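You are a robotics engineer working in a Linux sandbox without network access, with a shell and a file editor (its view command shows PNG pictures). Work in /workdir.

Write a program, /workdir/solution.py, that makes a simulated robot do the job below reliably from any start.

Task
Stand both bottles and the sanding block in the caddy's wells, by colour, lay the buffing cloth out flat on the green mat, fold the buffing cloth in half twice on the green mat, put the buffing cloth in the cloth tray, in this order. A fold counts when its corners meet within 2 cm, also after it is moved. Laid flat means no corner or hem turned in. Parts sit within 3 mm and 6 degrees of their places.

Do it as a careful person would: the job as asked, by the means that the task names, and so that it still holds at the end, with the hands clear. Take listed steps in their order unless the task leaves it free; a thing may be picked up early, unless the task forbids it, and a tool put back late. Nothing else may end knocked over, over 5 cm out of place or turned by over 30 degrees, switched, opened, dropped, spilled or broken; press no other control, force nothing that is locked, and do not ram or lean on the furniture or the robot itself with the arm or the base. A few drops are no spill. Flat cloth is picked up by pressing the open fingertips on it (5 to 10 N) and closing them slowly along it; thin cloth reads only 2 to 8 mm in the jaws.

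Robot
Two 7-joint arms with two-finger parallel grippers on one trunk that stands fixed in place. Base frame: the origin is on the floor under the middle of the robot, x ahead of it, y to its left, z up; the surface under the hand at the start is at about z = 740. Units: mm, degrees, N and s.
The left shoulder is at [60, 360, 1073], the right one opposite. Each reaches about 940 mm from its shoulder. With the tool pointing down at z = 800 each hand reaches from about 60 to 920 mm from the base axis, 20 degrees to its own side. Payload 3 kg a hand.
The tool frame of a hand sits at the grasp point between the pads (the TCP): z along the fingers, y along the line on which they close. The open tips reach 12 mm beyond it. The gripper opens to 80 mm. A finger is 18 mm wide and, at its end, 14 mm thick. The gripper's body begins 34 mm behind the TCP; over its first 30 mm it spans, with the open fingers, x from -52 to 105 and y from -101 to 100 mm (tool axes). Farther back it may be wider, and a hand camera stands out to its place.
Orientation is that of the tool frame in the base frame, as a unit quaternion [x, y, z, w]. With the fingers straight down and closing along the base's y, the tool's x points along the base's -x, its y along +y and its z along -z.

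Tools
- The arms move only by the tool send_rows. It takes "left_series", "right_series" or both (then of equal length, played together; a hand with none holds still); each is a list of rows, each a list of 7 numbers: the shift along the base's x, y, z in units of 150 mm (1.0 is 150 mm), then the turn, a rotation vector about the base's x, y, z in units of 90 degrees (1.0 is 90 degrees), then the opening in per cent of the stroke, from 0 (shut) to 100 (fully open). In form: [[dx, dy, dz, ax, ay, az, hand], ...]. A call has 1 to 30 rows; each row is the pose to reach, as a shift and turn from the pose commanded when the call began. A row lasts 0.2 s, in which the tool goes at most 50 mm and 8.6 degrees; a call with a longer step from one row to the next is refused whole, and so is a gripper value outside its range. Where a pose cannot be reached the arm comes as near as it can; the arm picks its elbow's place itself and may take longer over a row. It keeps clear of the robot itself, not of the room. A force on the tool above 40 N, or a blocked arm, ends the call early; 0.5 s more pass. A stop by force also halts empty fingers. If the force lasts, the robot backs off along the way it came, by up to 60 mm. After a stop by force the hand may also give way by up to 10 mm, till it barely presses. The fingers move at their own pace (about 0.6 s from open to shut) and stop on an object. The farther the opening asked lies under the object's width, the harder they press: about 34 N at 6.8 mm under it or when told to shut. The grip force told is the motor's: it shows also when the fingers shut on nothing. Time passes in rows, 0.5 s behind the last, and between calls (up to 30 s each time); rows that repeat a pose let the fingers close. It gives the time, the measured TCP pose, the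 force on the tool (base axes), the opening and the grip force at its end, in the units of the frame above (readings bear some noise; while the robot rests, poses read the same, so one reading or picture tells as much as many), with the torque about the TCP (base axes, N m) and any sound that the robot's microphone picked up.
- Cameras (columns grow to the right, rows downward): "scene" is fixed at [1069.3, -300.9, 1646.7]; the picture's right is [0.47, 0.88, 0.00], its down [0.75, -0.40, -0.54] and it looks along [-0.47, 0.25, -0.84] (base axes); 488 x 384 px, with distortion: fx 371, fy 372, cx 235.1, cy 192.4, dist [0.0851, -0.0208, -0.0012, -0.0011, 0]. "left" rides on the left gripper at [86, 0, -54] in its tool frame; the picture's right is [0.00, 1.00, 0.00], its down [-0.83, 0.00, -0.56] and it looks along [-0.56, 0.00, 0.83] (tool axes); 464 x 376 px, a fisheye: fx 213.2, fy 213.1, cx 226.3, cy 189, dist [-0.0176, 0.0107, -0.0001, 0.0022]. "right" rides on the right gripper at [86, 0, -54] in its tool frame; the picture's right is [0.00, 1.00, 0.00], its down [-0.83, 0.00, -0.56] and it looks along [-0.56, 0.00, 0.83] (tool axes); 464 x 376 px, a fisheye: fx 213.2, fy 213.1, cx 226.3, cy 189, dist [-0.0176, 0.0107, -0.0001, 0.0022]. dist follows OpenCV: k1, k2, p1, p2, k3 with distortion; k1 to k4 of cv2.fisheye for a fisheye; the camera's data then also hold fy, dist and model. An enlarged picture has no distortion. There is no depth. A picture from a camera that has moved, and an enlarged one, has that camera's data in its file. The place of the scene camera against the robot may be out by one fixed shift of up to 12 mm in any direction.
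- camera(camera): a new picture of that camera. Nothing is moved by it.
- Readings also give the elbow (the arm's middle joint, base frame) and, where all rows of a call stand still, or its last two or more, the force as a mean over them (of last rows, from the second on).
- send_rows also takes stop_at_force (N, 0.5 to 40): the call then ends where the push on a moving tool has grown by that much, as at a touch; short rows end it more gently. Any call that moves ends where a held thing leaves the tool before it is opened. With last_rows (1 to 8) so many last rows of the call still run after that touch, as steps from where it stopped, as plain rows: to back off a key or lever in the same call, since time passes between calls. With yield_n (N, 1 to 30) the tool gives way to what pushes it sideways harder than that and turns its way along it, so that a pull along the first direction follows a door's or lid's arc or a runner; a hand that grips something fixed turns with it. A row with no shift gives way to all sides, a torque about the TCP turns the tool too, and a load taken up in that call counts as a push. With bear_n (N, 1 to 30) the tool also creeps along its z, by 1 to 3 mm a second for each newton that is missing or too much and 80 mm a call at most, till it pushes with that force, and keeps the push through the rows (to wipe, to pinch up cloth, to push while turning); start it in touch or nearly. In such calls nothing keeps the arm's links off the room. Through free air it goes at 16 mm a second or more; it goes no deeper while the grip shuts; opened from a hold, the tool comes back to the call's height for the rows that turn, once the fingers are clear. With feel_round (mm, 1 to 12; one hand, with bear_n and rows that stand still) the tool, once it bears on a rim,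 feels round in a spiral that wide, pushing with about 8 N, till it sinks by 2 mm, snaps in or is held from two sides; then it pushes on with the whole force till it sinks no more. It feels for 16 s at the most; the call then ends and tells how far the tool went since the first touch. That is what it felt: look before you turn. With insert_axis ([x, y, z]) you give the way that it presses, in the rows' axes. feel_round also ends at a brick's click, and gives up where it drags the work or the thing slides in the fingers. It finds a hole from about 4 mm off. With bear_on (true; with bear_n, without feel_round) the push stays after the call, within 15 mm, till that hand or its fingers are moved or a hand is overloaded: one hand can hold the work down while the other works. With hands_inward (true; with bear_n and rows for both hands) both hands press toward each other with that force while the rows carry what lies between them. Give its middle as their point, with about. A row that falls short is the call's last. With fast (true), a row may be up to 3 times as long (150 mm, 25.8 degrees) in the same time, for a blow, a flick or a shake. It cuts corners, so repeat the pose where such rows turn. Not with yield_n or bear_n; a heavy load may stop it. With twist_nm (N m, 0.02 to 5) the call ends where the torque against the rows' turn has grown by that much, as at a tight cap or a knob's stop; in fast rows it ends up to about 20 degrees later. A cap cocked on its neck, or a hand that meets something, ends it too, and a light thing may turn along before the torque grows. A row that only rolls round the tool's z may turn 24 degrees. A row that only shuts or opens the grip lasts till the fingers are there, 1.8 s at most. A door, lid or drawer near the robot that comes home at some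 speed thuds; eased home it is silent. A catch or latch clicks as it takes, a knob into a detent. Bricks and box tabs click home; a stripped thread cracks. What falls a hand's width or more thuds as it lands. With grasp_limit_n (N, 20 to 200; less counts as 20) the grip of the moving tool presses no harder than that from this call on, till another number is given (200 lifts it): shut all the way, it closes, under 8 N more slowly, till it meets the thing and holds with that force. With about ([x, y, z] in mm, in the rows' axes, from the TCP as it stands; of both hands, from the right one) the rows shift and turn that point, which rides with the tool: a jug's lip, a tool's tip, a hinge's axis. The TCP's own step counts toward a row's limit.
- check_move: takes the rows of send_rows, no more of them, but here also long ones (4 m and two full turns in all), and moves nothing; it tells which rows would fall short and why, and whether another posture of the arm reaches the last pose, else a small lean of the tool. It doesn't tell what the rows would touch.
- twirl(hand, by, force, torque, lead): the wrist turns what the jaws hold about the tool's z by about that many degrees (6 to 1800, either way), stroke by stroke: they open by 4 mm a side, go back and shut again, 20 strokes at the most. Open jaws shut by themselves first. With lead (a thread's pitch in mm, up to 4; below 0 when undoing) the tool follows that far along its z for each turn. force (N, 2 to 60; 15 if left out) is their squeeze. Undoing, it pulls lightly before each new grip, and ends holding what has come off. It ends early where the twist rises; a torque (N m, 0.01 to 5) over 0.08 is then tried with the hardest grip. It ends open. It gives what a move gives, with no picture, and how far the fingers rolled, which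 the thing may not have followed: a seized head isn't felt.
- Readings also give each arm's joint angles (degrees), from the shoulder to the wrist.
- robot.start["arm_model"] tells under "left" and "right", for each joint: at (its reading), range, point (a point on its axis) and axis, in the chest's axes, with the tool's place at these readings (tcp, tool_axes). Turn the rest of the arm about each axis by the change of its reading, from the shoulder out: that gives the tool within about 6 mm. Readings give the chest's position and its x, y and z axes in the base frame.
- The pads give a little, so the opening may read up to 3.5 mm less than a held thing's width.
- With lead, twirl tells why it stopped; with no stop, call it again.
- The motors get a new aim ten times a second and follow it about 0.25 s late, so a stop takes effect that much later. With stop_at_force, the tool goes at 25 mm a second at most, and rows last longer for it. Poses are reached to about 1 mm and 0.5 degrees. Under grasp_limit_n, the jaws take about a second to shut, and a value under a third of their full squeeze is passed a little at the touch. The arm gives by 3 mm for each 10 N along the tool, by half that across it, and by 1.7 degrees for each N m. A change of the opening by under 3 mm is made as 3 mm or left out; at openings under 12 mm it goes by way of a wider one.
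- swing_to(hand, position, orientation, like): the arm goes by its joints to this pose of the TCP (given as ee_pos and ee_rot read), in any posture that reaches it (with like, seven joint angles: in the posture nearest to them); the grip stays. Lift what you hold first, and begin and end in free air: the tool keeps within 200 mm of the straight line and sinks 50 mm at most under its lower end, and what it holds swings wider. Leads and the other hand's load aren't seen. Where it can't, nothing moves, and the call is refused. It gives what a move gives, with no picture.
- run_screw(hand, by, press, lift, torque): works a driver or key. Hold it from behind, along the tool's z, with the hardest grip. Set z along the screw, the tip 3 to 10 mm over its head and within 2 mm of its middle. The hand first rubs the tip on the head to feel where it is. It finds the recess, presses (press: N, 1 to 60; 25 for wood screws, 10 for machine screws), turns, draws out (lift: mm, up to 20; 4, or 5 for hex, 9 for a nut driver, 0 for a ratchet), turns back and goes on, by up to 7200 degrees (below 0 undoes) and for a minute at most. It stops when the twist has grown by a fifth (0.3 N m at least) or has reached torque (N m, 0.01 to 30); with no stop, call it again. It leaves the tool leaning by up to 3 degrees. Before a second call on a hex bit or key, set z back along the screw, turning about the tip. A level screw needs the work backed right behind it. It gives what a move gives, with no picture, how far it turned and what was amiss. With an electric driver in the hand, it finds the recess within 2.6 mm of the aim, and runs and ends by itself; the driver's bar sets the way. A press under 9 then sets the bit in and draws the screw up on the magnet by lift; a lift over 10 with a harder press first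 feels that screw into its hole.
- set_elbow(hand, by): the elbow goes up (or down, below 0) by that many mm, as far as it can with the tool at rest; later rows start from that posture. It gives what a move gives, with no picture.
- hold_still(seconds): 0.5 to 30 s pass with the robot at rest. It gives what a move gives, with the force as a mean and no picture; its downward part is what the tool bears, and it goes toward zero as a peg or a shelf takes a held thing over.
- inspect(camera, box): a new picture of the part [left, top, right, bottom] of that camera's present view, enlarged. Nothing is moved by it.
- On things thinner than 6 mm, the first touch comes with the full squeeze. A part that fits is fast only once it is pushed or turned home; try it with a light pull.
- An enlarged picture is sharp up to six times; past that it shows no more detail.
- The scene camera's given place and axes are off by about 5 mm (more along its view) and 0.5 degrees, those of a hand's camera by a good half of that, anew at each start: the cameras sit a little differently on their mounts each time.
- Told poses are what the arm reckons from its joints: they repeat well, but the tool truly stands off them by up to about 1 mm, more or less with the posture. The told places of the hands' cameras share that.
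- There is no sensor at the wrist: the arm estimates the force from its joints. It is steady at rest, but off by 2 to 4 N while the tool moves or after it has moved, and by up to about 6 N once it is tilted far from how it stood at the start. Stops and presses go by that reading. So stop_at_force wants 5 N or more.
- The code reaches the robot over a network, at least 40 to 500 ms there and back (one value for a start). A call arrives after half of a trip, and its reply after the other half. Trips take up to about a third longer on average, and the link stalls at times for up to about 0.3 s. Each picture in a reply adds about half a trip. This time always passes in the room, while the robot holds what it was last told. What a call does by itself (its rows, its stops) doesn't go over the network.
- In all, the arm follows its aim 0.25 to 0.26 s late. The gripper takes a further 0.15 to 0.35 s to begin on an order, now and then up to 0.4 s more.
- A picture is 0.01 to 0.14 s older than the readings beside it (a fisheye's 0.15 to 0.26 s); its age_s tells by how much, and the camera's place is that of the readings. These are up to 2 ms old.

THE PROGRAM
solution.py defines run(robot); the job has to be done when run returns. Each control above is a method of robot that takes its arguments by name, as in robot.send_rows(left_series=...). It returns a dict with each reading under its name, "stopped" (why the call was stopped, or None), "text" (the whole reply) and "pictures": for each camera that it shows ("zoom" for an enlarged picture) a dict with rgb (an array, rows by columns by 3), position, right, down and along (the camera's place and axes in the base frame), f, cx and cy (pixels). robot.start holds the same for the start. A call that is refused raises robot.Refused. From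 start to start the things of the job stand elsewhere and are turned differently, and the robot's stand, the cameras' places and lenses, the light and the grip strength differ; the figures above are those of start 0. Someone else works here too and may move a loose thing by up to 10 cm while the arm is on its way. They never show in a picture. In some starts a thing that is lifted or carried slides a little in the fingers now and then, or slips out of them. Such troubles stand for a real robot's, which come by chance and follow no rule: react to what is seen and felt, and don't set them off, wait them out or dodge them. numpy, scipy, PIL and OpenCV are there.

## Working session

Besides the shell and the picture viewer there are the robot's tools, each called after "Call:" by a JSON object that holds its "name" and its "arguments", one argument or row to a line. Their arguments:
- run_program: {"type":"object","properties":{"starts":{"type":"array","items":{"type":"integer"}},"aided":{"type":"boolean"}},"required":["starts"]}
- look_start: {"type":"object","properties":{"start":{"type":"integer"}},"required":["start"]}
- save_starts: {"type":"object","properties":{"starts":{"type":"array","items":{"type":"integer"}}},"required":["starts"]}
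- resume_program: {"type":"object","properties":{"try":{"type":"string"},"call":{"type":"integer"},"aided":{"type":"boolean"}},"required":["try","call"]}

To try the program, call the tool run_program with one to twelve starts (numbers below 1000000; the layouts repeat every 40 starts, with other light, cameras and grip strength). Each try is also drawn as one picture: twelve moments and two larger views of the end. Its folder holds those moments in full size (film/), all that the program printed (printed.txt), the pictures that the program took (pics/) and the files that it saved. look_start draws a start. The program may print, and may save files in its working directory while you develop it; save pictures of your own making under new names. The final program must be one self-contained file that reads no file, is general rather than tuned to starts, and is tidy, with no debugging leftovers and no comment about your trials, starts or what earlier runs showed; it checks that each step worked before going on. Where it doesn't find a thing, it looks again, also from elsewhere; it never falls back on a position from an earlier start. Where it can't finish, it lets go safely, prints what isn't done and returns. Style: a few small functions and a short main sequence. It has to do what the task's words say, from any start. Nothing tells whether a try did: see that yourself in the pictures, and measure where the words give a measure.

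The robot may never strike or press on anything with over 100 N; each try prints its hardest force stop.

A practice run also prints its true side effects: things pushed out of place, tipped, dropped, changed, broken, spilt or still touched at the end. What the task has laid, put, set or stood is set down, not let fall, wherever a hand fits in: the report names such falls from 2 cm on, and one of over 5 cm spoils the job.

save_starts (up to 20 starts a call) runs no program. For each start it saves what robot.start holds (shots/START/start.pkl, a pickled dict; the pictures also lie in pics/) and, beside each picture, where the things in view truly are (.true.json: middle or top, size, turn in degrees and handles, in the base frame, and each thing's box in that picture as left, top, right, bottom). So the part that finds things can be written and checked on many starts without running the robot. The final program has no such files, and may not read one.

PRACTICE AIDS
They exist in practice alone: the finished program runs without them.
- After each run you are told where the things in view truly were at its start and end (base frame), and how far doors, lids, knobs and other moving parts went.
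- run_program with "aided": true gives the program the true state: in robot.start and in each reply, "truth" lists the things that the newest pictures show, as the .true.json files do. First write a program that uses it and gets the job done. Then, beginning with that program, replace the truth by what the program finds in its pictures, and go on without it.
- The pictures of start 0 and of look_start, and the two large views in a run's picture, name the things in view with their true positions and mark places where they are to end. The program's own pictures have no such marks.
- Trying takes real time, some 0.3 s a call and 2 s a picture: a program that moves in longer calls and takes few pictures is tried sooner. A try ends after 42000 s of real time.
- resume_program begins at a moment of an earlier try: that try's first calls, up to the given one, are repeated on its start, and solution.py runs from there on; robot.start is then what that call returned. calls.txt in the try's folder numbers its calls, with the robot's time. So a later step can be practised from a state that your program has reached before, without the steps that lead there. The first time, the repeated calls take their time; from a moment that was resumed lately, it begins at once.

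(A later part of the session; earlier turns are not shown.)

```bash
cd /workdir; cat src/e_hold.py src/f_spread.py
```

```text
# ---------------------------------------------------------------- holding the cloth

FINGER = 13.0           # thickness of a fingertip
SHY = 5.0               # a scoop's outer fingertip lands this far off the edge


def holds(rig, hands):
    return all(rig.opening(h) > 0.8 for h in hands)


def tipped(q, lean):
    """The pose with the whole hand turned about a level axis."""
    turned_to = Rot.from_rotvec([lean[1], -lean[0], 0], degrees=True) * tool_rot(q)
    axis = turned_to.apply([0, 0, 1])
    q = changed(q, lean=unit(axis[:2]) * np.degrees(np.arccos(np.clip(-axis[2], -1, 1))))
    return changed(q, yaw=q[3] - (tool_rot(q).inv() * turned_to).as_rotvec(degrees=True)[2])


def resting(q, floor):
    """The pose at the height at which the lowest edge of the fingertips is on a floor."""
    return changed(q, z=floor + np.abs(tool_rot(q).as_matrix()[2]) @ [9, q[6] / 2 + FINGER, TIP])


def pair_poses(middle, z, angle, width, lean=(0, 0), gap=0.0):
    """Both hands on a line that runs at this angle from the right one to the left one, cameras outward.
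    Hands that are close lean apart."""
    apart = np.clip((220 - width) / 5, 0, 22)
    return {h: tipped(pose(middle + SIDE[h] * width / 2 * way(angle), z, angle - 90 - 90 * SIDE[h],
                           -SIDE[h] * apart * way(angle), gap), lean) for h in HANDS}


def strain(poses, obstacles, exact=False):
    """The awkwardness of one hand's pose or of both, with what it costs to have one hand behind the other."""
    taken = {h: q if exact else leaned_out(h, q) for h, q in poses.items()}
    cost = sum(awkwardness(h, q, obstacles) + 0.3 * norm(q[4:6] - poses[h][4:6]) + q[2] - poses[h][2]
               for h, q in taken.items())
    if len(poses) > 1:
        left, right = poses['left'], poses['right']
        limit = 98 - 0.085 * (left[0] + right[0] - 1200) - 0.03 * (left[2] - MAT)
        cost += 0.16 * max(0, abs(wrap(heading(left - right) - 90)) + 28 - limit) ** 2
    return cost


def carry(rig, stations, **how):
    """Takes the holding hands through stations of poses. Tells whether they got there with the cloth."""
    stopped = rig.move({h: [s[h] for s in stations] for h in stations[0]}, **{'step': 30, **how})
    return not stopped and holds(rig, stations[0])


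def swing(middle, angle, goal, goal_angle, z, width):
    return [pair_poses(middle + (goal - middle) * t, z, angle + (goal_angle - angle) * t, width)
            for t in np.linspace(0, 1, 2 + int(abs(goal_angle - angle) / 8))]


def touch_down(rig, spots, depth):
    """Sets the open fingertips gently on the mat, or on cloth that is at most this deep."""
    for h in spots:
        make_way(rig, h)
    if (rig.move({h: [changed(rig.aim[h], z=max(rig.aim[h][2], 950)), changed(q, z=950)] for h, q in spots.items()})
            or rig.move({h: [resting(q, MAT + 70), resting(q, MAT + depth + 14), resting(q, MAT + depth + 4)]
                         for h, q in spots.items()}, step=30, exact=True)):
        return False
    for h, q in spots.items():
        rig.move({h: [resting(q, MAT - 1.5)]}, step=1.4, exact=True, stop_at_force=12)
    for h, q in spots.items():
        rig.grip([h], [q[6]] * 2, bear_n=7)
    log('  pressed', [(round(float(rig.pos(h)[2] - resting(q, MAT)[2]), 1), rig.read[h + '_ft_force'][2], round(float(rig.rot(h).inv().apply(rig.read[h + '_moment'])[0]), 2)) for h, q in spots.items()])
    return True


def shut(rig, hands):
    """Closes the fingers slowly, and eases their press on the mat as they meet. Tells whether they hold the cloth."""
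    for _ in range(3):
        gap = min(rig.opening(h) for h in hands)
        if gap < 22 or not rig.grip(hands, np.linspace(gap - 6, 12, int(gap / 7))):
            break
    rig.read = rig.robot.send_rows(**{h + '_series': [[0, 0, up / 150, 0, 0, 0, 0] for up in (1, 2, 2, 2.5, 3, 3)]
                                      for h in hands}, grasp_limit_n=30)
    if rig.read['stopped']:
        rig.grip(hands, [0])
    for h in hands:
        rig.aim[h] = rig.measured(h, 0)
    log('  shut', [rig.opening(h) for h in hands], 'call', rig.robot.calls)
    return holds(rig, hands)


def pinch(rig, spots, depth):
    """Presses the open fingertips on the cloth and closes them along it, which raises a ridge in its top layer."""
    return touch_down(rig, spots, depth) and shut(rig, spots)


def scooping(q, inward, depth, gap):
    """From the pose in which the fingers end shut: the one at this opening that has the inner fingertip
    on cloth of this depth and the outer one on the mat."""
    slope = depth / (FINGER + max(gap, 20))
    q = tipped(changed(q, xy=q[:2] - gap / 2 * inward, gap=gap), np.degrees(slope) * inward)
    return changed(q, z=MAT + depth - slope * gap / 2 + np.abs(tool_rot(q).as_matrix()[2]) @ [9, 0, TIP])


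def level(rig, hand, inward):
    """Tilts a hand till both fingertips bear alike. Returns how much higher the inner one is."""
    gap = rig.aim[hand][6]
    for _ in range(5):
        rig.grip([hand], [gap] * 3, bear_n=14)
        force = np.array(rig.read[hand + '_ft_force'])
        moment = 1000 * np.array(rig.read[hand + '_moment']) + np.cross([0, 0, TIP], force)
        bias = moment[:2] @ left_of(inward) / max(force[2], 3) / (gap + FINGER) * 2
        log('  level', hand, round(bias, 2))
        if abs(bias) < 0.42:
            break
        turn = 0.7 * np.clip(bias, -1, 1) * left_of(inward) / 90
        rig.read = rig.robot.send_rows(**{hand + '_series': [[0, 0, 0, *turn.tolist(), 0, gap / 0.8]]})
    axis = rig.rot(hand).apply([0, 1, 0])
    return axis[2] * np.sign(axis[:2] @ inward) * (gap + FINGER)


def slide(rig, paths, ease=0.0):
    """Takes hands that press on the cloth through poses, counted from where they are. The fingers lag, so they are a row ahead."""
    rig.read = rig.robot.send_rows(**{
        h + '_series': [row(path[0][:3], tool_rot(path[0]), changed(a, z=a[2] + ease, gap=b[6]))
                        for a, b in zip(path, path[1:] + path[-1:])] for h, path in paths.items()})
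    for h, path in paths.items():
        rig.aim[h] = rig.measured(h, path[-1][6])


def pin(rig, spots, inward, depth, gap):
    """Sets the inner fingertip of each hand on the cloth and the outer one beside its edge. Returns the cloth's depths."""
    if touch_down(rig, {h: scooping(q, inward, depth, gap) for h, q in spots.items()}, 3):
        return {h: level(rig, h, inward) for h in spots}
    return None


def gather(rig, spots, inward, depths, gap):
    """Slides the outer fingertips along the mat up to the pinning ones, which takes all layers at the edge."""
    slide(rig, {h: [scooping(q, inward, depths[h], g) for g in np.linspace(gap, 12, int(gap / 4))] for h, q in spots.items()}, 1.5)
    return shut(rig, spots)


def scoop(rig, spots, inward, depth, gap):
    depths = pin(rig, spots, inward, depth, gap)
    return depths and gather(rig, spots, inward, depths, gap)


def scoop_old(rig, spots, inward, depth, gap):
    paths = {h: [scooping(q, inward, depth, g) for g in np.linspace(gap, 12, int(gap / 5))] for h, q in spots.items()}
    if not touch_down(rig, {h: path[0] for h, path in paths.items()}, 3):
        return False
    log('  depth old', gap)
    rig.read = rig.robot.send_rows(**{h + '_series': [row(path[0][:3], tool_rot(path[0]), q) for q in path[1:]]
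                                      for h, path in paths.items()})
    return shut(rig, spots)


def smooth(rig, edge, inward, depth):
    """Unrolls an edge that is curled up: the inner fingertip pins the cloth while the outer one sweeps out over it."""
    def sweep(hand, turn, tilt):
        q = pose(xy, 0, yaw_for(hand, xy, heading(inward) + turn), tilt * left_of(inward))
        path = [resting(tipped(changed(q, xy=xy - gap / 2 * inward, gap=gap), -2.3 * inward), MAT) for gap in np.linspace(12, 78, 10)]
        cost = max(awkwardness(hand, p, rig.obstacles) for p in path[::3]) + abs(tilt) + 5 * (hand != nearer_hand(xy))
        return cost, hand, path

    xy = edge + 70 * inward
    cost, hand, path = min(itertools.starmap(sweep, itertools.product(HANDS, (90, -90), (0, 15, -15, 30, -30))), key=first)
    log('  smooth', hand, edge.round(), round(cost))
    if cost < 140:
        if touch_down(rig, {hand: path[0]}, depth + 3):
            slide(rig, {hand: path})
        rig.rise(hand, MAT + 70)


def nudge(rig, xy, inward, shift, floor):
    """Slides the cloth at a point near a corner along under the shut fingertips."""
    shift = shift * min(1, 35 / norm(shift))
    options = [(awkwardness(h, q, rig.obstacles) + tilt + turn % 180 / 9 + 9 * (h != nearer_hand(xy)), h, q)
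               for h in HANDS for turn in range(0, 360, 90) for tilt in (0, 15, 30)
               for q in [resting(pose(xy, 0, yaw_for(h, xy, heading(inward) + turn), tilt * outward(h, xy), 0), floor)]]
    _, hand, q = min(options, key=lambda o: o[0] + 0.02 * abs(o[2][3] - rig.aim[o[1]][3]))
    make_way(rig, hand)
    if not (rig.move({hand: [changed(rig.aim[hand], z=max(rig.aim[hand][2], 900)), changed(q, z=900)]})
            or rig.move({hand: [changed(q, z=q[2] + 30), changed(q, z=q[2] + 9)]}, step=30, hold=1, exact=True)):
        f0 = rig.read[hand + '_ft_force'][2]  # DBG
        rig.move({hand: [changed(q, z=q[2] + 1)]}, step=0.9, exact=True, stop_at_force=5)
        log('  nudge', shift.round(), round(rig.pos(hand)[2] - q[2], 1), f0, rig.read[hand + '_ft_force'][2])
        slide(rig, {hand: [changed(q, xy=xy + t * shift) for t in np.linspace(0, 1, 4 + int(norm(shift) / 4))]}, -1)
    rig.rise(hand, floor + 80)
    rig.aim[hand][6] = 80


def let_go(rig, hands, gap=30):
    """Opens the fingers and draws them back."""
    gap = max(gap, *(rig.aim[h][6] for h in hands))
    rig.grip(hands, [gap, gap])
    ways = {}
    for h in hands:
        q = rig.measured(h, gap)
        q[:3] -= 40 * finger_way(q)
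        ways[h] = [q, changed(q, z=q[2] + 60)]
    rig.move(ways, step=25)


def put_down(rig, mat):
    """Lowers whatever still hangs in a hand onto the mat and lets go."""
    for hand in sorted(HANDS, key=lambda h: (holds(rig, [h]), h == nearer_hand(mat.centre))):
        if rig.aim[hand][6] < 1:
            q = rig.measured(hand, 0)
            if holds(rig, [hand]) and q[2] > MAT + 60 and rig.aim[OTHER[hand]][6] > 1:
                park(rig, [OTHER[hand]])
                q = changed(q, xy=mat.at(*np.clip(mat.local(q[:2]), -80, 40)), lean=(0, 0))
                rig.move({hand: [q, changed(q, z=MAT + 60)]}, step=30)
            let_go(rig, [hand])


# ---------------------------------------------------------------- spreading the cloth

TIP_GAP = 56.0          # opening for a pinch at a point of the outline
HEM_GAP, HEM_DEPTH = 38.0, 1.3      # scoop at a hem
END = 16                # from a corner to the middle of a scoop, along the hem
SPARE = 42              # the same for a whole hem: a grip would leave the corners curled
WIDTH = CLOTH - 2 * SPARE


class Hem:
    """A straight stretch of the outline that begins at a corner, with the two points at which it would be lifted.
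    The side runs anticlockwise if sense is 1."""

    def __init__(self, side, sense, length, whole, cost):
        self.holds = a, b = side[[SPARE, length - SPARE] if whole else [END, length - (END if length > 110 else 8)]]
        self.tip, self.whole, self.cost, self.spots = side[0], whole, cost, None
        self.middle, self.width, self.inward = (a + b) / 2, norm(b - a), sense * left_of(unit(b - a))
        self.angle = 90 + wrap(heading(b - a) - 90, 180)
        self.facing = np.sign(-self.inward @ left_of(way(self.angle)))


def likely_hems(view, quad):
    """The sides of a cloth that is nearly open; else the straight edges that cast little shadow, unlike folds."""
    if quad.matches(CLOTH - 6, CLOTH - 6, 32):
        for i in range(4):
            a, b = quad.corners[i - 1], quad.corners[i]
            length = int(norm(b - a))
            side = view.outline[np.linalg.norm(np.linspace(a, b, length)[:, None] - view.outline, axis=2).argmin(1)]
            yield Hem(side, 1, length, True, 60 + 2 * (CLOTH - length + norm(side[0] - a) + norm(side[-1] - b)))
    for corner, k in itertools.product(view.corners, (0, 1)):
        side = corner.sides[k]
        far = min(view.corners, key=lambda c: norm(c.tip - side[:int(CLOTH)][-1]))
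        span = norm(far.tip - corner.tip)
        bulge = np.abs((side[:int(span) + 1] - corner.tip) @ left_of(unit(far.tip - corner.tip))).max()
        whole = CLOTH - 24 < span < CLOTH + 12 and bulge < 16
        length = int(span) if whole else min(corner.lengths[k], int(CLOTH))
        light = corner.lights[k][8:max(length - 15, 25)].mean()
        if length >= 100 and light > 0.885 and (corner.doubt < 60 or length > 200):
            cost = 0.6 * (CLOTH - length) + 1500 * max(0, 0.95 - light) + corner.doubt + (far.doubt if whole else 80)
            yield Hem(side, 1 - 2 * k, length, whole, cost)


def step_cost(mat, points):
    """What it costs to have fingertips slide where they could catch the mat's edge."""
    return np.interp(mat.inset(points), (-60, -42, 12, 28), (0, 40, 40, 0)).sum()


def hem_grasp(mat, obstacles, middle, inward, width):
    """The cost and the poses, if there are any, of a scoop with both hands at a hem; they tilt along it where that helps."""
    angle, best = 90 + wrap(heading(inward), 180), (200, None)
    for tilt in (0, 7, -7, 16, -16, 26, -26):
        if best[0] > 25 + abs(tilt):
            spots = pair_poses(middle + (HEM_GAP - SHY) * inward, MAT + 15, angle, width, tilt * way(angle))
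            cost = max(strain({h: scooping(q, inward, HEM_DEPTH, gap) for h, q in spots.items()}, obstacles, True)
                       for gap in (HEM_GAP, 0))
            best = (cost + abs(tilt), spots) if cost < min(130, best[0] - abs(tilt)) else best
    return best[0] + step_cost(mat, [middle + s * width / 2 * way(angle) for s in (1, -1)]), best[1]


def hem_options(mat, view, obstacles):
    for hem in likely_hems(view, Quad(view.outline)):
        cost, hem.spots = hem_grasp(mat, obstacles, hem.middle, hem.inward, hem.width)
        if hem.spots:
            yield cost + hem.cost, hem


def trail_stations(centre, lead, angle, drag, width):
    """Lays a cloth that hangs by its hem, from the lower edge on. Dragging that edge unrolls what is tucked under it."""
    return [pair_poses(centre + run * lead, MAT + z, angle, width) for run, z in
            ((-150 - drag, 320), (-150 - drag, 285), (-125 - drag, 255), (112, 22))]


def overhang(mat, centre, angle, size):
    """How far a rectangle of cloth would stick out over the mat's edge; below zero it lies within."""
    return -mat.inset(put(box_body(*size, 0, 0), [*centre, 0, angle])[:, :2]).min()


def easiest_lay(lays, width, obstacles):
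    return min(((cost + sum(strain(s, obstacles) for s in trail_stations(*lay, width)[::3]), lay) for cost, lay in lays), key=first)


def next_hem_cost(mat, obstacles, centre, out):
    """How hard it would be to take the hem on one side of a cloth that lies open round a point."""
    aside = np.abs(mat.local(put(box_body(CLOTH, CLOTH, 0, 0), [*centre, 0, heading(out)])[:, :2])[:, 1]).max()
    return (1.5 * hem_grasp(mat, obstacles, centre + (HALF + 10) * out, -out, WIDTH)[0] + max(0, aside - 200)
            + 0.1 * norm(centre - mat.centre))


def square_lays(mat, hem):
    """Ways to lay the cloth out on the mat by a whole hem, the same side up."""
    for angle, u, v, drag in itertools.product(mat.angle + np.arange(30, 151, 15), (0, -15, -30), (-35, 0, 35), (10, 35, 70)):
        if 40 < angle < 140:
            cost = np.interp(overhang(mat, mat.at(u, v), angle, (CLOTH, CLOTH)), (-40, -10, 10, 100), (0, 25, 130, 300))
            yield cost + 0.5 * (70 - drag), (mat.at(u, v), hem.facing * left_of(way(angle)), angle, drag)


def turning_lays(mat, obstacles):
    """Ways to lay the cloth by a whole hem so that the opposite hem can be taken next."""
    for angle, u, v in itertools.product(mat.angle + np.array([75, 90, 105]), (0, -15, -110, -140), (-50, -25, 0, 25, 50)):
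        yield next_hem_cost(mat, obstacles, mat.at(u, v), way(angle + 90)), (mat.at(u, v), way(angle - 90), angle, 70)


def slanting_lays(mat, obstacles, hem):
    """Ways to lay the cloth by part of a hem so that the held corner's other hem, which hangs straight, can be taken next."""
    for angle, u, v in itertools.product((38, 52, 128, 142), (0, -50, -100, -140), (-40, 0, 40)):
        out = way(angle) * np.sign((hem.holds[0] - hem.middle) @ way(hem.angle))
        cost = next_hem_cost(mat, obstacles, mat.at(u, v), out)
        for side in (1, -1):
            yield cost + 40 * (side != hem.facing), (mat.at(u, v) + (HALF - norm(hem.tip - hem.middle)) * out, side * left_of(way(angle)), angle, 25)


def trail_by_hem(rig, hem, centre, lead, angle, drag):
    """Scoops up a hem at two points, lifts the cloth clear and lays it down again."""
    lift = [pair_poses(hem.middle + 60 * hem.inward, MAT + 150, hem.angle, hem.width),
            *swing(hem.middle + 90 * hem.inward, hem.angle, centre - (150 + drag) * lead, angle, MAT + 320, hem.width)]
    return (scoop_old(rig, hem.spots, hem.inward, HEM_DEPTH, HEM_GAP) and carry(rig, lift, step=35, hold=5)
            and carry(rig, trail_stations(centre, lead, angle, drag, hem.width)[1:]))


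def lane_cost(mat, obstacles, centre, angle):
    """How hard it would be to take the hems that may show once the cloth is drawn out along a line."""
    cost = 2 * max(0, np.abs(mat.local([centre + s * 200 * way(angle) for s in (1, -1)])[:, 1]).max() - 185)
    cost += 4 * max(0, 125 - np.linalg.norm(obstacles - [*(centre + 180 * way(angle)), MAT + 90], axis=1).min())
    for side, (run, slant, length, chance) in itertools.product((1, -1), ((-190, 45, 130, 0.4), (190, 165, CLOTH, 0.2))):
        along = way(angle + side * slant)
        middle = centre + run * way(angle) + length / 2 * along
        cost += chance * hem_grasp(mat, obstacles, middle, side * np.sign(run) * left_of(along), min(length - 2 * END, WIDTH))[0]
    return cost + 0.1 * norm(centre - mat.centre)


def tip_options(mat, view, obstacles, lane, variant):
    """Ways to lift the cloth by one point of its outline and to draw it along a lane, so that its farthest corner
    trails behind. The variants differ in how it is pinched and how it is turned as it hangs."""
    lead = way(lane[1])
    start = lane[0] - 210 * lead
    for c, hand, flip in itertools.product(view.corners, HANDS, (0, 180)):
        turn = flip + 90 * (variant % 2)
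        xy = c.tip + (np.clip(20 / np.tan(np.radians(c.sharpness / 2)), 20, 35) if variant % 2 else 22) * c.inward
        yaw = yaw_for(hand, xy, heading(c.inward) + turn)
        cost, spot = min(((awkwardness(hand, q, obstacles) + norm(q[4:6]), q) for q in
                          (resting(pose(xy, 0, yaw, tilt * way(yaw), TIP_GAP), MAT) for tilt in (0, 20, -20))), key=first)
        top = pose(start, MAT + 440, yaw_for(hand, lane[0], heading(-lead) + turn + 55 * (variant // 2 % 3)), gap=0)
        path = [changed(spot, xy=xy + 60 * c.inward, z=MAT + 260, gap=0), top, changed(top, z=top[2] - 45),
                changed(top, xy=start + 50 * lead, z=top[2] - 85), changed(top, xy=start + 390 * lead, z=MAT + 35)]
        cost += sum(strain({hand: q}, obstacles) + max(0, -SIDE[hand] * q[1] - 100) for q in path[1::3]) + step_cost(mat, [xy])
        yield cost - norm(c.tip - view.centre) + max(0, c.sharpness - 90) - 300 * np.mean(c.light), (hand, spot, path)


def trail_by_tip(rig, hand, spot, path):
    stations = [{hand: q} for q in path]
    return pinch(rig, {hand: spot}, 10) and carry(rig, stations[:2], step=45, hold=5) and carry(rig, stations[2:])


def lies_flat(mat, view):
    on_mat = np.mean(mat.inset(view.plan.points[view.mask.ravel(), :2]) > 0)
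    return Quad(view.outline).matches(CLOTH, CLOTH, 14) and min(on_mat, view.area / CLOTH ** 2) > 0.965


def flaws(view, quad):
    """The blunt corners and rolled hems of an open cloth: a point of the edge and the way inward for each."""
    found = [(c, quad.inward(c)) for c in quad.corners if np.linalg.norm(view.outline - c, axis=1).min() > 8]
    curls = view.curls()
    for i in np.argsort(-curls)[:np.sum(curls > 0.2)]:
        middle = min(quad.middles, key=lambda m: norm(m - view.outline[i]))
        inward = unit(quad.centre - middle)
        edge = middle + np.clip((view.outline[i] - middle) @ left_of(inward), 26 - HALF, HALF - 26) * left_of(inward)
        if all(norm(edge - other) > 60 for other, _ in found):
            found.append((edge, inward))
    return found[:4]


def smooth_out(rig, mat, tray, view):
    """Smooths the edges of a cloth that is nearly flat. Returns a new view of it."""
    for again in (False, True):
        quad = Quad(view.outline)
        dbg_smooth(rig, view, quad)
        if not (quad.matches(CLOTH - 6, CLOTH - 6, 32) and flaws(view, quad)) or again and lies_flat(mat, view):
            break
        for edge, inward in flaws(view, quad):
            smooth(rig, edge, inward, HEM_DEPTH)
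        view = find_cloth(rig, mat, tray)
        dbg(rig, 'topc', view)
    return view


def spread_cloth(rig, mat, tray, corner=None):
    """Lifts and lays the cloth till it lies flat on the mat. A folded cloth is first taken at its open corner.
    Returns its sides."""
    obstacles = rig.obstacles
    lanes = sorted(((mat.at(u, v), mat.angle + turn) for u in (0, -60, -120, -170) for v in (-50, 0, 50)
                    for turn in range(-90, 91, 30)), key=lambda lane: lane_cost(mat, obstacles, *lane))
    missed, by_tip, by_hem, by_whole = [], 0, 0 if corner is None else 9, 0

    def penalty(xy):
        return 170 * sum(norm(xy[:2] - m[:2]) < 45 for m in missed) + (0 if corner is None or by_tip else 9 * norm(xy[:2] - corner))

    for attempt in range(45):
        view = find_cloth(rig, mat, tray)
        dbg(rig, 'top', view)
        view = smooth_out(rig, mat, tray, view)
        if lies_flat(mat, view):
            return Quad(view.outline)
        cost, hem = min(((c + penalty(h.middle), h) for c, h in hem_options(mat, view, obstacles)), key=first, default=(np.inf, None))
        by_hem += 1
        if cost > 330 + 5 * attempt or by_hem > (8 if view.area > 0.8 * CLOTH ** 2 else 3):
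            lane = lanes[by_tip % 3]
            hand, spot, path = min(tip_options(mat, view, obstacles, lane, by_tip), key=lambda o: o[0] + penalty(o[1][1]))[1]
            log('  -> tip', '.', mat.local(lane[0]).round(), round(lane[1] - mat.angle))
            done, place, by_tip, by_hem, by_whole = trail_by_tip(rig, hand, spot, path), spot, by_tip + 1, 0, 0
        else:
            by_whole = (by_whole + 1) % 4 if hem.whole else 0
            lays = turning_lays(mat, obstacles) if by_whole else slanting_lays(mat, obstacles, hem)
            if by_whole % 2:
                lays = itertools.chain(square_lays(mat, hem), ((c + (600 if hem.facing > 0 else 80), lay) for c, lay in lays))
            c2, lay = easiest_lay(lays, hem.width, obstacles)
            log('  ->', ('slant', 'SQUARE', 'turn', 'SQUARE')[by_whole], f'{cost:.0f}w{hem.width:.0f}', hem.middle.round(), round(hem.angle), round(c2), mat.local(lay[0]).round(), round(heading(lay[1])), round(lay[2]), lay[3])
            done, place = trail_by_hem(rig, hem, *lay), hem.middle
        held = [rig.pos(h)[:2] for h in HANDS if rig.aim[h][6] < 1]
        if done:
            let_go(rig, [h for h in HANDS if rig.aim[h][6] < 1])
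        missed = (held if by_hem == 0 and by_tip % 4 != 1 else []) if done else missed + [place]
        put_down(rig, mat)
    raise Failed('the cloth does not lie flat')
```

```bash
cd /workdir; cat src/d1_clothsee.py src/d2_stack.py; cat dev/q.py dev/k8.py dev/n0.py dev/r.sh dev/b.sh
```

```text
# ---------------------------------------------------------------- seeing the cloth

def cloth_mask(plan, mat):
    """The largest orange patch of a map; on the mat, all that is not green belongs to it."""
    hue, sat, val = hsv(cv2.GaussianBlur(plan.rgb, (0, 0), 0.7))
    hue = np.where((val > 0.97) & (hue > 30), np.maximum(hue - 14, 30), hue)      # clipped red looks yellower
    orange = np.where((hue > 8) & (hue < 40) & (val > 0.08) & plan.seen, sat - 0.015 * (hue - 30), 0)
    labels, count = ndimage.label(ndimage.binary_closing(ndimage.binary_opening(orange > 0.62, iterations=2), iterations=5))
    if not count:
        return labels > 0
    core = labels == 1 + np.argmax(np.bincount(labels.ravel())[1:])
    inset = mat.inset(plan.points[:, :2]).reshape(hue.shape)
    green = ndimage.binary_opening((hue > 90) & (hue < 190) & (sat > 0.25) & (inset > -12))
    on_mat = np.zeros(hue.shape, np.uint8)
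    if green.any():
        cv2.fillConvexPoly(on_mat, cv2.convexHull(cv2.findNonZero(green.astype(np.uint8))), 1)
    on_mat = ndimage.binary_erosion(on_mat, iterations=2) | (inset > 10)
    pale = on_mat & ((hue < 70) | (hue > 340)) & (val > 0.12) & (sat > 0.12) & plan.seen
    return ndimage.binary_fill_holes(ndimage.binary_dilation(core, iterations=40, mask=pale | (orange > 0.56)))


def outline_of(plan, mask):
    """The mask's border, anticlockwise, a point every millimetre."""
    found = cv2.findContours(mask.astype(np.uint8), cv2.RETR_EXTERNAL, cv2.CHAIN_APPROX_NONE)[0]
    points = ndimage.gaussian_filter1d(plan.place(max(found, key=len)), 1.5, axis=0, mode='wrap')
    if cv2.contourArea(points.astype(np.float32), True) < 0:
        points = points[::-1]
    points = np.vstack([points, points[:1]])
    run = np.r_[0, np.cumsum(np.linalg.norm(np.diff(points, axis=0), axis=1))]
    return np.stack([np.interp(np.arange(0, run[-1]), run, c) for c in points.T], 1)


def fit_line(points):
    middle = points.mean(0)
    direction = np.linalg.svd(points - middle, full_matrices=False)[2][0]
    return middle, direction * np.sign(direction @ (points[-1] - points[0]))


def straight_run(points, slack=3.5):
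    """How many of the points, from the first on, lie along one line."""
    count = 25
    while count + 5 < len(points):
        middle, direction = fit_line(points[6:count + 5])
        if np.abs((points[6:count + 5] - middle) @ left_of(direction)).max() > slack + count / 100:
            break
        count += 5
    return count


class Corner:
    """A convex point of the outline, with the two edges that leave it."""

    def __init__(self, view, index, sharpness):
        ring = np.roll(view.outline, -index, axis=0)
        self.tip, self.sharpness = ring[0], sharpness
        self.sides = (ring, np.roll(ring[::-1], 1, axis=0))
        self.lengths = [straight_run(side[:340]) for side in self.sides]
        self.ways = [fit_line(side[6:min(n, 70)])[1] for side, n in zip(self.sides, self.lengths)]
        self.angle = (heading(self.ways[1]) - heading(self.ways[0])) % 360
        self.inward = unit(self.ways[0] + self.ways[1])
        self.lights = [np.roll(view.light, -index)[::sign] for sign in (1, -1)]
        self.light = [light[8:max(n - 15, 25)].mean() for light, n in zip(self.lights, self.lengths)]
        self.doubt = min(60, 2 * max(0, abs(self.angle - 90) - 6, sharpness - 105) + 600 * max(0, 0.92 - min(self.light)))


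class ClothView:
    """The cloth as seen from above."""

    def __init__(self, plan, mat):
        self.plan, self.mask = plan, cloth_mask(plan, mat)
        self.area = self.mask.sum() * plan.grain ** 2
        if self.area < 3000:
            raise Failed('the cloth is not in view')
        self.centre = np.array([plan.x[self.mask].mean(), plan.y[self.mask].mean()])
        self.outline = outline_of(plan, self.mask)
        self.whole = ndimage.binary_erosion(plan.seen, iterations=8)[self.mask].all()
        ahead, behind = (np.roll(self.outline, n, axis=0) - self.outline for n in (-14, 14))
        chord = ahead - behind
        self.normal = chord[:, ::-1] * [1, -1] / np.linalg.norm(chord, axis=1, keepdims=True)
        value = cv2.GaussianBlur(plan.rgb[..., 1].astype(np.float32), (0, 0), 1.5)
        near, far = (plan.sample(value, self.outline + d * self.normal) for d in (6, 22))
        self.light = np.clip(near / np.maximum(far, 1), 0, 1.02)
        angle = np.degrees(np.arctan2(behind[:, 1], behind[:, 0]) - np.arctan2(ahead[:, 1], ahead[:, 0])) % 360
        sharp = (angle == ndimage.minimum_filter1d(angle, 25, mode='wrap')) & (angle < 145)
        self.corners = [Corner(self, i, angle[i]) for i in np.flatnonzero(sharp)]

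    def curls(self):
        """How unevenly the cloth is lit just inside each point of its outline, as it is where a hem rolls up."""
        green, inner = self.plan.rgb[..., 1], ndimage.binary_erosion(self.mask, iterations=3).astype(np.float32)
        fine, broad = (cv2.GaussianBlur(green * inner, (0, 0), s) / (cv2.GaussianBlur(inner, (0, 0), s) + 1e-6) for s in (2, 25))
        band = np.array([self.plan.sample(fine / (broad + 1), self.outline - d * self.normal) for d in range(4, 23, 3)])
        return ndimage.uniform_filter1d(np.maximum(band.max(0), 1) - band.min(0), 11, mode='wrap')


class Quad:
    """Four straight sides fitted to an outline; the corners run anticlockwise from the near right one."""

    def __init__(self, outline):
        box = Rect(*np.array(cv2.minAreaRect(outline.astype(np.float32)), object)[[0, 2, 1]])
        corners = np.array([box.at(*(box.size / 2 * s)) for s in ((-1, -1), (1, -1), (1, 1), (-1, 1))])
        normals, offsets = [], []
        for a, b in zip(corners, np.roll(corners, -1, axis=0)):
            along, across = (outline - (a + b) / 2) @ unit(b - a), (outline - a) @ left_of(unit(b - a))
            near = outline[(np.abs(along) < 0.36 * norm(b - a)) & (across < 35)]
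            point, direction = fit_line(near if len(near) > 0.4 * norm(b - a) else np.array([a, b]))
            normals.append(left_of(direction))
            offsets.append(left_of(direction) @ point)
        self.corners = np.array([np.linalg.lstsq([normals[i - 1], normals[i]], [offsets[i - 1], offsets[i]])[0]
                                 for i in range(4)])
        self.outline, self.centre = outline, self.corners.mean(0)
        self.middles = (self.corners + np.roll(self.corners, -1, axis=0)) / 2
        self.spans = sorted(np.linalg.norm(self.middles[:2] - self.middles[2:], axis=1))
        self.blunt = max(np.linalg.norm(outline - c, axis=1).min() for c in self.corners)
        self.ragged = max(abs(cv2.pointPolygonTest(self.corners.astype(np.float32), p, True)) for p in outline[::3])
        log('  quad', self.corners.round().astype(int).tolist(), np.round(self.spans), round(self.blunt, 1), round(self.ragged, 1))

    def inward(self, xy):
        """The way into the cloth from the corner that is nearest to a point."""
        corners = np.roll(self.corners, -np.linalg.norm(self.corners - xy, axis=1).argmin(), axis=0)
        return unit(unit(corners[1] - corners[0]) + unit(corners[3] - corners[0]))

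    def matches(self, short, long, slack):
        return max(*np.abs(np.subtract(self.spans, (short, long))), self.blunt, self.ragged) < slack


def look_down(rig, hand, xy, half, turn=0, height=1.9):
    """An enlarged picture of the bench round a point, taken from above."""
    out = outward(hand, xy)
    for lean in range(-12, 40, 4):
        q = view_pose([*xy, MAT], max(height * half, 320), heading(out) - SIDE[hand] * turn, (lean + turn / 5) * out)
        if stretch(hand, q) < ARM_SPAN:
            break
    make_way(rig, hand)
    rig.move({hand: [changed(rig.aim[hand], z=max(rig.aim[hand][2], 950)), q]}, hold=1)
    rig.settle(hand)
    return picture(rig, hand, put(box_body(2 * half, 2 * half, 0, 0), [*xy, MAT, q[3]]))


def measure_mat(rig, hand, mat):
    """Views the mat from three sides, which also tells how the camera sits on the hand."""
    cams = [look_down(rig, hand, mat.centre, 260, *view) for view in ((150, 1.7), (75, 1.3), (0, 1.9))]
    views = [(cam, colour_mask(cam['rgb'], 'green'), box_body(*MAT_SIZE, 0, MAT - BENCH)) for cam in cams]
    place, share, mount = fit(views, [*mat.centre, BENCH, mat.angle], (16, 8, 4, 2), with_mount=True)
    log('mat', hand, place.round(1).tolist(), round(share, 2), mount.round(2).tolist())
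    if share < 0.5:
        return mat
    rig.mount[hand] += mount
    return Rect(place, place[3], MAT_SIZE)


def see_cloth(rig, mat, xy, half=235):
    return ClothView(Plan(look_down(rig, nearer_hand(xy), xy, half), xy, half + 40, MAT + 2), mat)


def find_cloth(rig, mat, tray):
    """A view of the whole cloth; it is looked for on the mat first, then round it."""
    for xy in (mat.at(-30, 0), tray.centre, mat.at(-230, 0), 2 * mat.centre - tray.centre, mat.at(150, 0)):
        try:
            view = see_cloth(rig, mat, xy)
            return view if view.whole else see_cloth(rig, mat, view.centre, 270)
        except Failed:
            continue
    raise Failed('the cloth was not found')


# ---------------------------------------------------------------- seeing the layers at a corner

def hem_map(cam, corner, inward, floor):
    """A map of a corner with its tip toward the last row: the places, and how much each looks like a hem,
    which is a step from lit cloth down into shade."""
    across, along = np.meshgrid(np.arange(-55, 55, 0.5), np.arange(85, -30, -0.5))
    places = corner + across[..., None] * left_of(inward) + along[..., None] * inward
    uv = project(cam, np.c_[places.reshape(-1, 2), np.full(along.size, floor)]).astype(np.float32).reshape(places.shape)
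    red, green, blue = cv2.split(cv2.remap(cam['rgb'].astype(np.float32), uv, None, cv2.INTER_LINEAR, borderMode=cv2.BORDER_REPLICATE))
    light = np.log(0.6 * red + 0.4 * green + 12)
    light -= cv2.GaussianBlur(light, (0, 0), 4) / 2
    down, aside = (ndimage.gaussian_filter(light, 0.8, order) for order in ((1, 0), (0, 1)))
    cloth = ndimage.maximum_filter1d((red > 1.22 * green) & (red > 1.5 * blue), 7, axis=0)
    return places, np.clip(np.hypot(1.4 * down, aside) / 0.04 - 0.3, 0, 1) * (cloth & (down < 0.3 * np.abs(aside)))


def follow_hems(gain):
    """For each cell, the score of the best path that slopes down to it from the first column, and its last step."""
    steps = np.arange(-2, 7)[:, None]
    cost = np.where(steps < 1, 0.28, 0.02) * (steps - 1) ** 2
    scores, taken = [np.zeros(len(gain))], []
    for column in gain.T:
        options = np.pad(scores[-1], 6)[np.arange(len(gain)) + 6 - steps] - 0.03 * cost
        scores.append(0.03 * column + 0.97 * options.max(0))
        taken.append(steps[options.argmax(0), 0])
    return np.array(scores[1:]).T, np.array(taken).T


def trace_corner(gain):
    """The two hems that best meet in a corner: their score, the corner's cell, and their row in each column."""
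    left, right = follow_hems(gain), [m[:, ::-1] for m in follow_hems(gain[:, ::-1])]
    score = np.sqrt(left[0].clip(0) * right[0].clip(0))
    cell = np.unravel_index(score.argmax(), score.shape)
    rows = np.full(gain.shape[1], cell[0])
    for (_, taken), onward, end in ((left, -1, 0), (right, 1, len(rows) - 1)):
        for k in range(cell[1], end, onward):
            rows[k + onward] = np.clip(rows[k] - taken[rows[k], k], 0, len(gain) - 1)
    tip = ndimage.gaussian_filter1d(rows * 1.0, 2).argmax()
    return score[cell], (rows[tip], tip), rows


def peel(cam, corner, inward, floor):
    """The scores and the seeming places of the corners of the three highest layers in a picture."""
    places, hems = hem_map(cam, corner, inward, floor)
    rows, covered = np.arange(len(hems))[:, None], 0
    for _ in range(3):
        passed = ndimage.shift(np.cumsum(np.clip(2 * hems - 0.6, 0, 1), axis=0), (5, 0), order=0)
        score, cell, path = trace_corner(np.maximum(hems * (0.6 + 0.4 * np.exp(-passed / 1.5)), covered))
        yield score, np.array([*places[cell], floor])
        hems = hems * np.maximum.accumulate((rows > path + 12) | ((rows >= path) & (hems < 0.3)), axis=0)
        covered = 0.45 * (np.abs(rows - path) <= 2)


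def look_at_corner(rig, corner, inward, slant):
    """An enlarged picture of a corner of the folded cloth from outside it, at a slant that shows its layers."""
    hand, xy = nearer_hand(corner), corner + 30 * inward
    q = view_pose([*xy, MAT], 320, yaw_for(hand, xy, heading(inward)), slant=slant)
    make_way(rig, hand)
    rig.move({hand: [changed(rig.aim[hand], z=max(rig.aim[hand][2], 930)), changed(q, z=max(q[2], 930)), q]}, hold=1)
    return picture(rig, hand, put(box_body(120, 120, 0, 20), [*xy, MAT, heading(inward) + 45]))


class Stack:
    """The corners of the two highest layers at a corner of the folded cloth, and the outermost tip below them.
    Two pictures tell how high each one is."""

    def __init__(self, rig, corner, inward, floor):
        cams = [look_at_corner(rig, corner, inward, slant) for slant in (30, 48)]
        found = []
        for layer in zip(*(peel(cam, corner, inward, floor) for cam in cams)):
            scores, tips = map(np.array, zip(*layer))
            rays = np.array([(cam['position'] - tip) / (cam['position'][2] - floor) for cam, tip in zip(cams, tips)])
            parallax = rays[1] - rays[0]
            height = np.clip(((tips[0] - tips[1]) @ parallax + 0.3) / (parallax @ parallax + 0.05), 1, 30)
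            tips += height * rays
            found.append((scores[1] - 0.04 * max(0, norm(tips[0] - tips[1]) - 3), tips.mean(0)))
        (self.sure, self.top), self.below = found[0], [tip for score, tip in found[1:] if score > 0.72]
        dbg_stack(rig, cams, corner, inward, floor, found)

def begin(robot,m=None):
    robot=Spy(robot); rig=Rig(robot); robot.rig=rig
    t=truth(robot.start,'green mat'); mat=Rect(t['top'],wrap(t['yaw'],90),MAT_SIZE); rig.mat_dbg=(mat.centre,mat.angle,mat.size)
    t=truth(robot.start,'cloth tray','top'); rig.tray=Rect(t['top'],t['yaw'],(210,210)); robot.keep(robot.start); rig.obstacles=fake_obstacles(rig,mat,rig.tray)
    return rig,mat
def fake_obstacles(rig,mat,tray):
    T=rig.robot.T; parts=make_parts(); sd=-np.sign(mat.local(tray.centre)[1]); caddy=np.array([*mat.at(-70*sd,270*sd),BENCH,mat.angle+90+90*sd])
    P=[put(p.shape.skin,p.seat(caddy)) for p in parts]+[put(p.shape.skin,[*T[p.name]['centre'][:2],BENCH,T[p.name]['yaw']]) for p in parts if p.name in T]
    P.append([[*tray.at(*p),TRAY_RIM] for t in np.linspace(-105,105,15) for e in (-105,105) for p in ((t,e),(e,t))])
    return np.vstack(P)
def state(rig,mat,name,xy=None,half=200):
    v=see_cloth(rig,mat,mat.at(-50,0) if xy is None else xy,half); dbg(rig,name,v); return Quad(v.outline)
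def dbg_side(rig,xy,half=90):
    hand=nearer_hand(xy); _n[0]+=1; cv2.imwrite(f'd{_n[0]:02d}_s.png',picture(rig,hand,put(box_body(2*half,2*half,0,25),[*xy,MAT,0]))['rgb'][::-1,::-1,::-1])
def stack(rig,e,o):
    C=corners(rig)[rig.order]; return ' '.join(f'{(c-C[0])[:2]@e:.0f},{(c-C[0])[:2]@o:.0f},{c[2]-C[0][2]:.0f}' for c in C[1:])+f' => {spread_of(rig)}'
def dbg_stack(rig,cams,corner,inward,floor,found):
    _n[0]+=1; C=corners(rig); side=rig.side; e,o=(way(heading(-inward)+s*side*45) for s in (1,-1))
    near=np.linalg.norm(C[:,:2]-corner,axis=1)<130; kind='tray' if floor>MAT else 'square' if near.sum()>2 else 'strip'
    if kind=='strip':
        e,o=(e,o) if o[0]<e[0] else (-o,e); top=list(rig.top); low=[i for i in range(4) if i not in top]; f=lambda i:C[i,:2]@e
        rig.order=[max(low,key=f),max(top,key=f),min(top,key=f),min(low,key=f)]
    O=rig.order; ids=O if kind!='strip' else O[:2] if near[O[0]] else O[:1:-1]; base=C[ids[0]]
    F=lambda c:f'{(c-base)[:2]@e:.0f},{(c-base)[:2]@o:.0f},{c[2]-base[2]:.0f}'
    pickle.dump(dict(cams=cams,cam=cams[1],c=corner,inward=inward,C=C,order=O,ids=ids,floor=floor,e=e,o=o),open(f'c{_n[0]:03d}_{kind}.pkl','wb'))
    log('RESULT',kind+('' if kind!='strip' else 'B' if ids[0]==O[0] else 'A'),' '.join(F(C[i]) for i in ids[1:]),'=%d/%d'%spread_of(rig) if kind!='strip' else '','| given',F(np.r_[corner,base[2]])[:-2],'seen',' '.join(f'{F(t)}({100*s:.0f})' for s,t in found[::-1]),'@',rig.robot.calls)
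def cycle(rig,mat,tray,sheet):
    side=rig.side=int(np.sign(mat.local(tray.centre)[1])); rig.top=np.argsort(corners(rig)[:,0])[:2]
    ends=fold_once(rig,mat,sheet,side); rig.open_corner=ends[1][0,:2]
    square,lead=fold_again(rig,mat,ends); rig.open_corner=tray.at(-70,-70*side)
    stow(rig,mat,tray,square,lead); log('RESULT DONE',spread_of(rig))
BUDGET=0
class TimeUp(Failed): pass
def dbg_flat(rig,mat,sheet,side):
    rig.side=side; rig.top=np.argsort(corners(rig)[:,:2]@(sheet.middles[1]-sheet.middles[3]))[:2]
    log('RESULT flat',np.round(sheet.spans),round(sheet.blunt),round(sheet.ragged),rig.truth_cloth['lies_open'],rig.truth_cloth['top_z'],'call',rig.robot.calls,'real',round(time.time()-_T0))
def dbg_done(rig):
    log('RESULT DONE',spread_of(rig),'real',round(time.time()-_T0))
    if time.time()-_T0<BUDGET: raise Failed('again')
def dbg_failed(rig,problem):
    log('RESULT FAILED',problem,'real',round(time.time()-_T0))
    if time.time()-_T0>BUDGET: raise Failed('time')
def dbg_ridge(rig,mat,strip,away): log('RESULT ridge @',rig.robot.calls)
def dbg_clamp(rig,away):
    snap(rig,min(HANDS,key=lambda h:rig.pos(h)[:2]@away),'clamp',45); log('RESULT clamp',[rig.opening(h) for h in HANDS],'@',rig.robot.calls)
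def dbg_smooth(rig,view,quad):
    if time.time()-_T0>BUDGET+1300: raise Failed('time')
    if quad.matches(CLOTH - 6, CLOTH - 6, 32): log('RESULT smooth',len(flaws(view,quad)),f'curl {view.curls().max():.2f} area {view.area/CLOTH**2:.3f}',round(quad.blunt),round(quad.ragged),rig.truth_cloth['lies_open'],rig.truth_cloth['top_z'],f'd{_n[0]}','@',rig.robot.calls)
def dbg_end(rig,hand,e,name):
    snap(rig,hand,name,70); o=left_of(e)*np.sign(e[1]); log('RESULT',name,stack(rig,e,o).split(' =>')[0]+('' if name not in('spine','laid') else f' w{rig.opening(hand)}'))
def dbg_tips(rig,view,tips):
    _n[0]+=1; p=view.plan; im=p.rgb[:,:,::-1].copy(); px=lambda k:tuple(((np.array(k[:2])-p.origin)/p.grain).astype(int).tolist())
    for i,c in zip(rig.order,((0,0,255),(0,255,255),(255,128,0),(255,0,255))): cv2.circle(im,px(corners(rig)[i]),2,c,1)
    for t in tips: cv2.drawMarker(im,px(t),(255,255,255),0,5)
    cv2.imwrite(f'd{_n[0]:02d}_tips.png',im[50:-50,50:-50])
def dbg_think(rig,c,shift):
    C=corners(rig)[rig.order[::-1]]; E=(c-C)[:,:2]; E=E-np.median(E,0)
    log('RESULT think',f'{apart(c[:,:2]):.0f}/{apart(c):.0f}',' '.join(f'e{"tshb"[i]}{norm(E[i]):.0f}' for i in range(4) if norm(E[i])>6))
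def require(c,p):
    if not c and ('apart' in p or 'turned in' in p): log('RESULT WOULD FAIL',p)
    elif not c: raise Failed(p)
def side_pic(rig,hand,xy,name='v',w=200,h=70,z0=0):
    _n[0]+=1; cv2.imwrite(f'd{_n[0]:02d}_{name}.png',picture(rig,hand,put(box_body(w,w,z0,h),[*xy,MAT,0]))['rgb'][::-1,::-1,::-1])
def setup(robot):
    rig,mat=begin(robot); side=rig.side=int(np.sign(mat.local(rig.tray.centre)[1]))
    strip=folded_shape(rig,mat,mat.at(-70,0),CLOTH); a,b=strip.corners[[3,0]][::side]; C=corners(rig)
    e=unit(b-a); ia=np.argsort(C[:,:2]@e); top,sec=ia[:2]; bot=[i for i in ia[2:] if (i-top)%2][0]; th=[i for i in ia[2:] if i!=bot][0]
    rig.order=[bot,th,sec,top]; rig.top=[th,sec]
    return rig,mat,strip,C[top,:2],C[bot,:2]
def watch_from(rig,eye,xy,d,dist=300,slant=64):
    v=view_pose([*xy,MAT],dist,yaw_for(eye,xy,heading(d)),slant=slant); rig.move({eye:[changed(v,z=1000),v]})
def watch_from(rig,eye,xy,d,dist=330,slant=44,lean=22):
    v=view_pose([*xy,MAT],dist,yaw_for(eye,xy,heading(d)),lean*d,slant); rig.move({eye:[changed(v,z=1050),v]})
#!/bin/bash
for d in runs/$1_start*; do echo -n "== ${d#*start} $(grep -c '  -> ' $d/log.txt)r "; grep -E 'RESULT (flat|strip|fold2|square|think|tray|FAILED|DONE)' $d/log.txt | sed -e 's/RESULT //' -e 's/ | given.*//' -e 's/flat.* \(0\.[0-9]*\|1\.0\) .* call \([0-9]*\).*/F\1/' -e 's/strip//' -e 's/square/SQ/' -e 's/^tray/T/' -e 's/think /~/' -e 's/fold2 [a-z]* [0-9]*/f/; s/ @.*//' -e 's/ real.*//' | cut -c1-70 | tr '\n' ';' | sed -e 's/ *;/;/g; s/;~/~/g'; echo; done
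#!/bin/bash
cd /workdir; cat $(ls src/[a-y]*.py) dev/dbg.py "$@" > solution.py; python3 -c "import solution"
```

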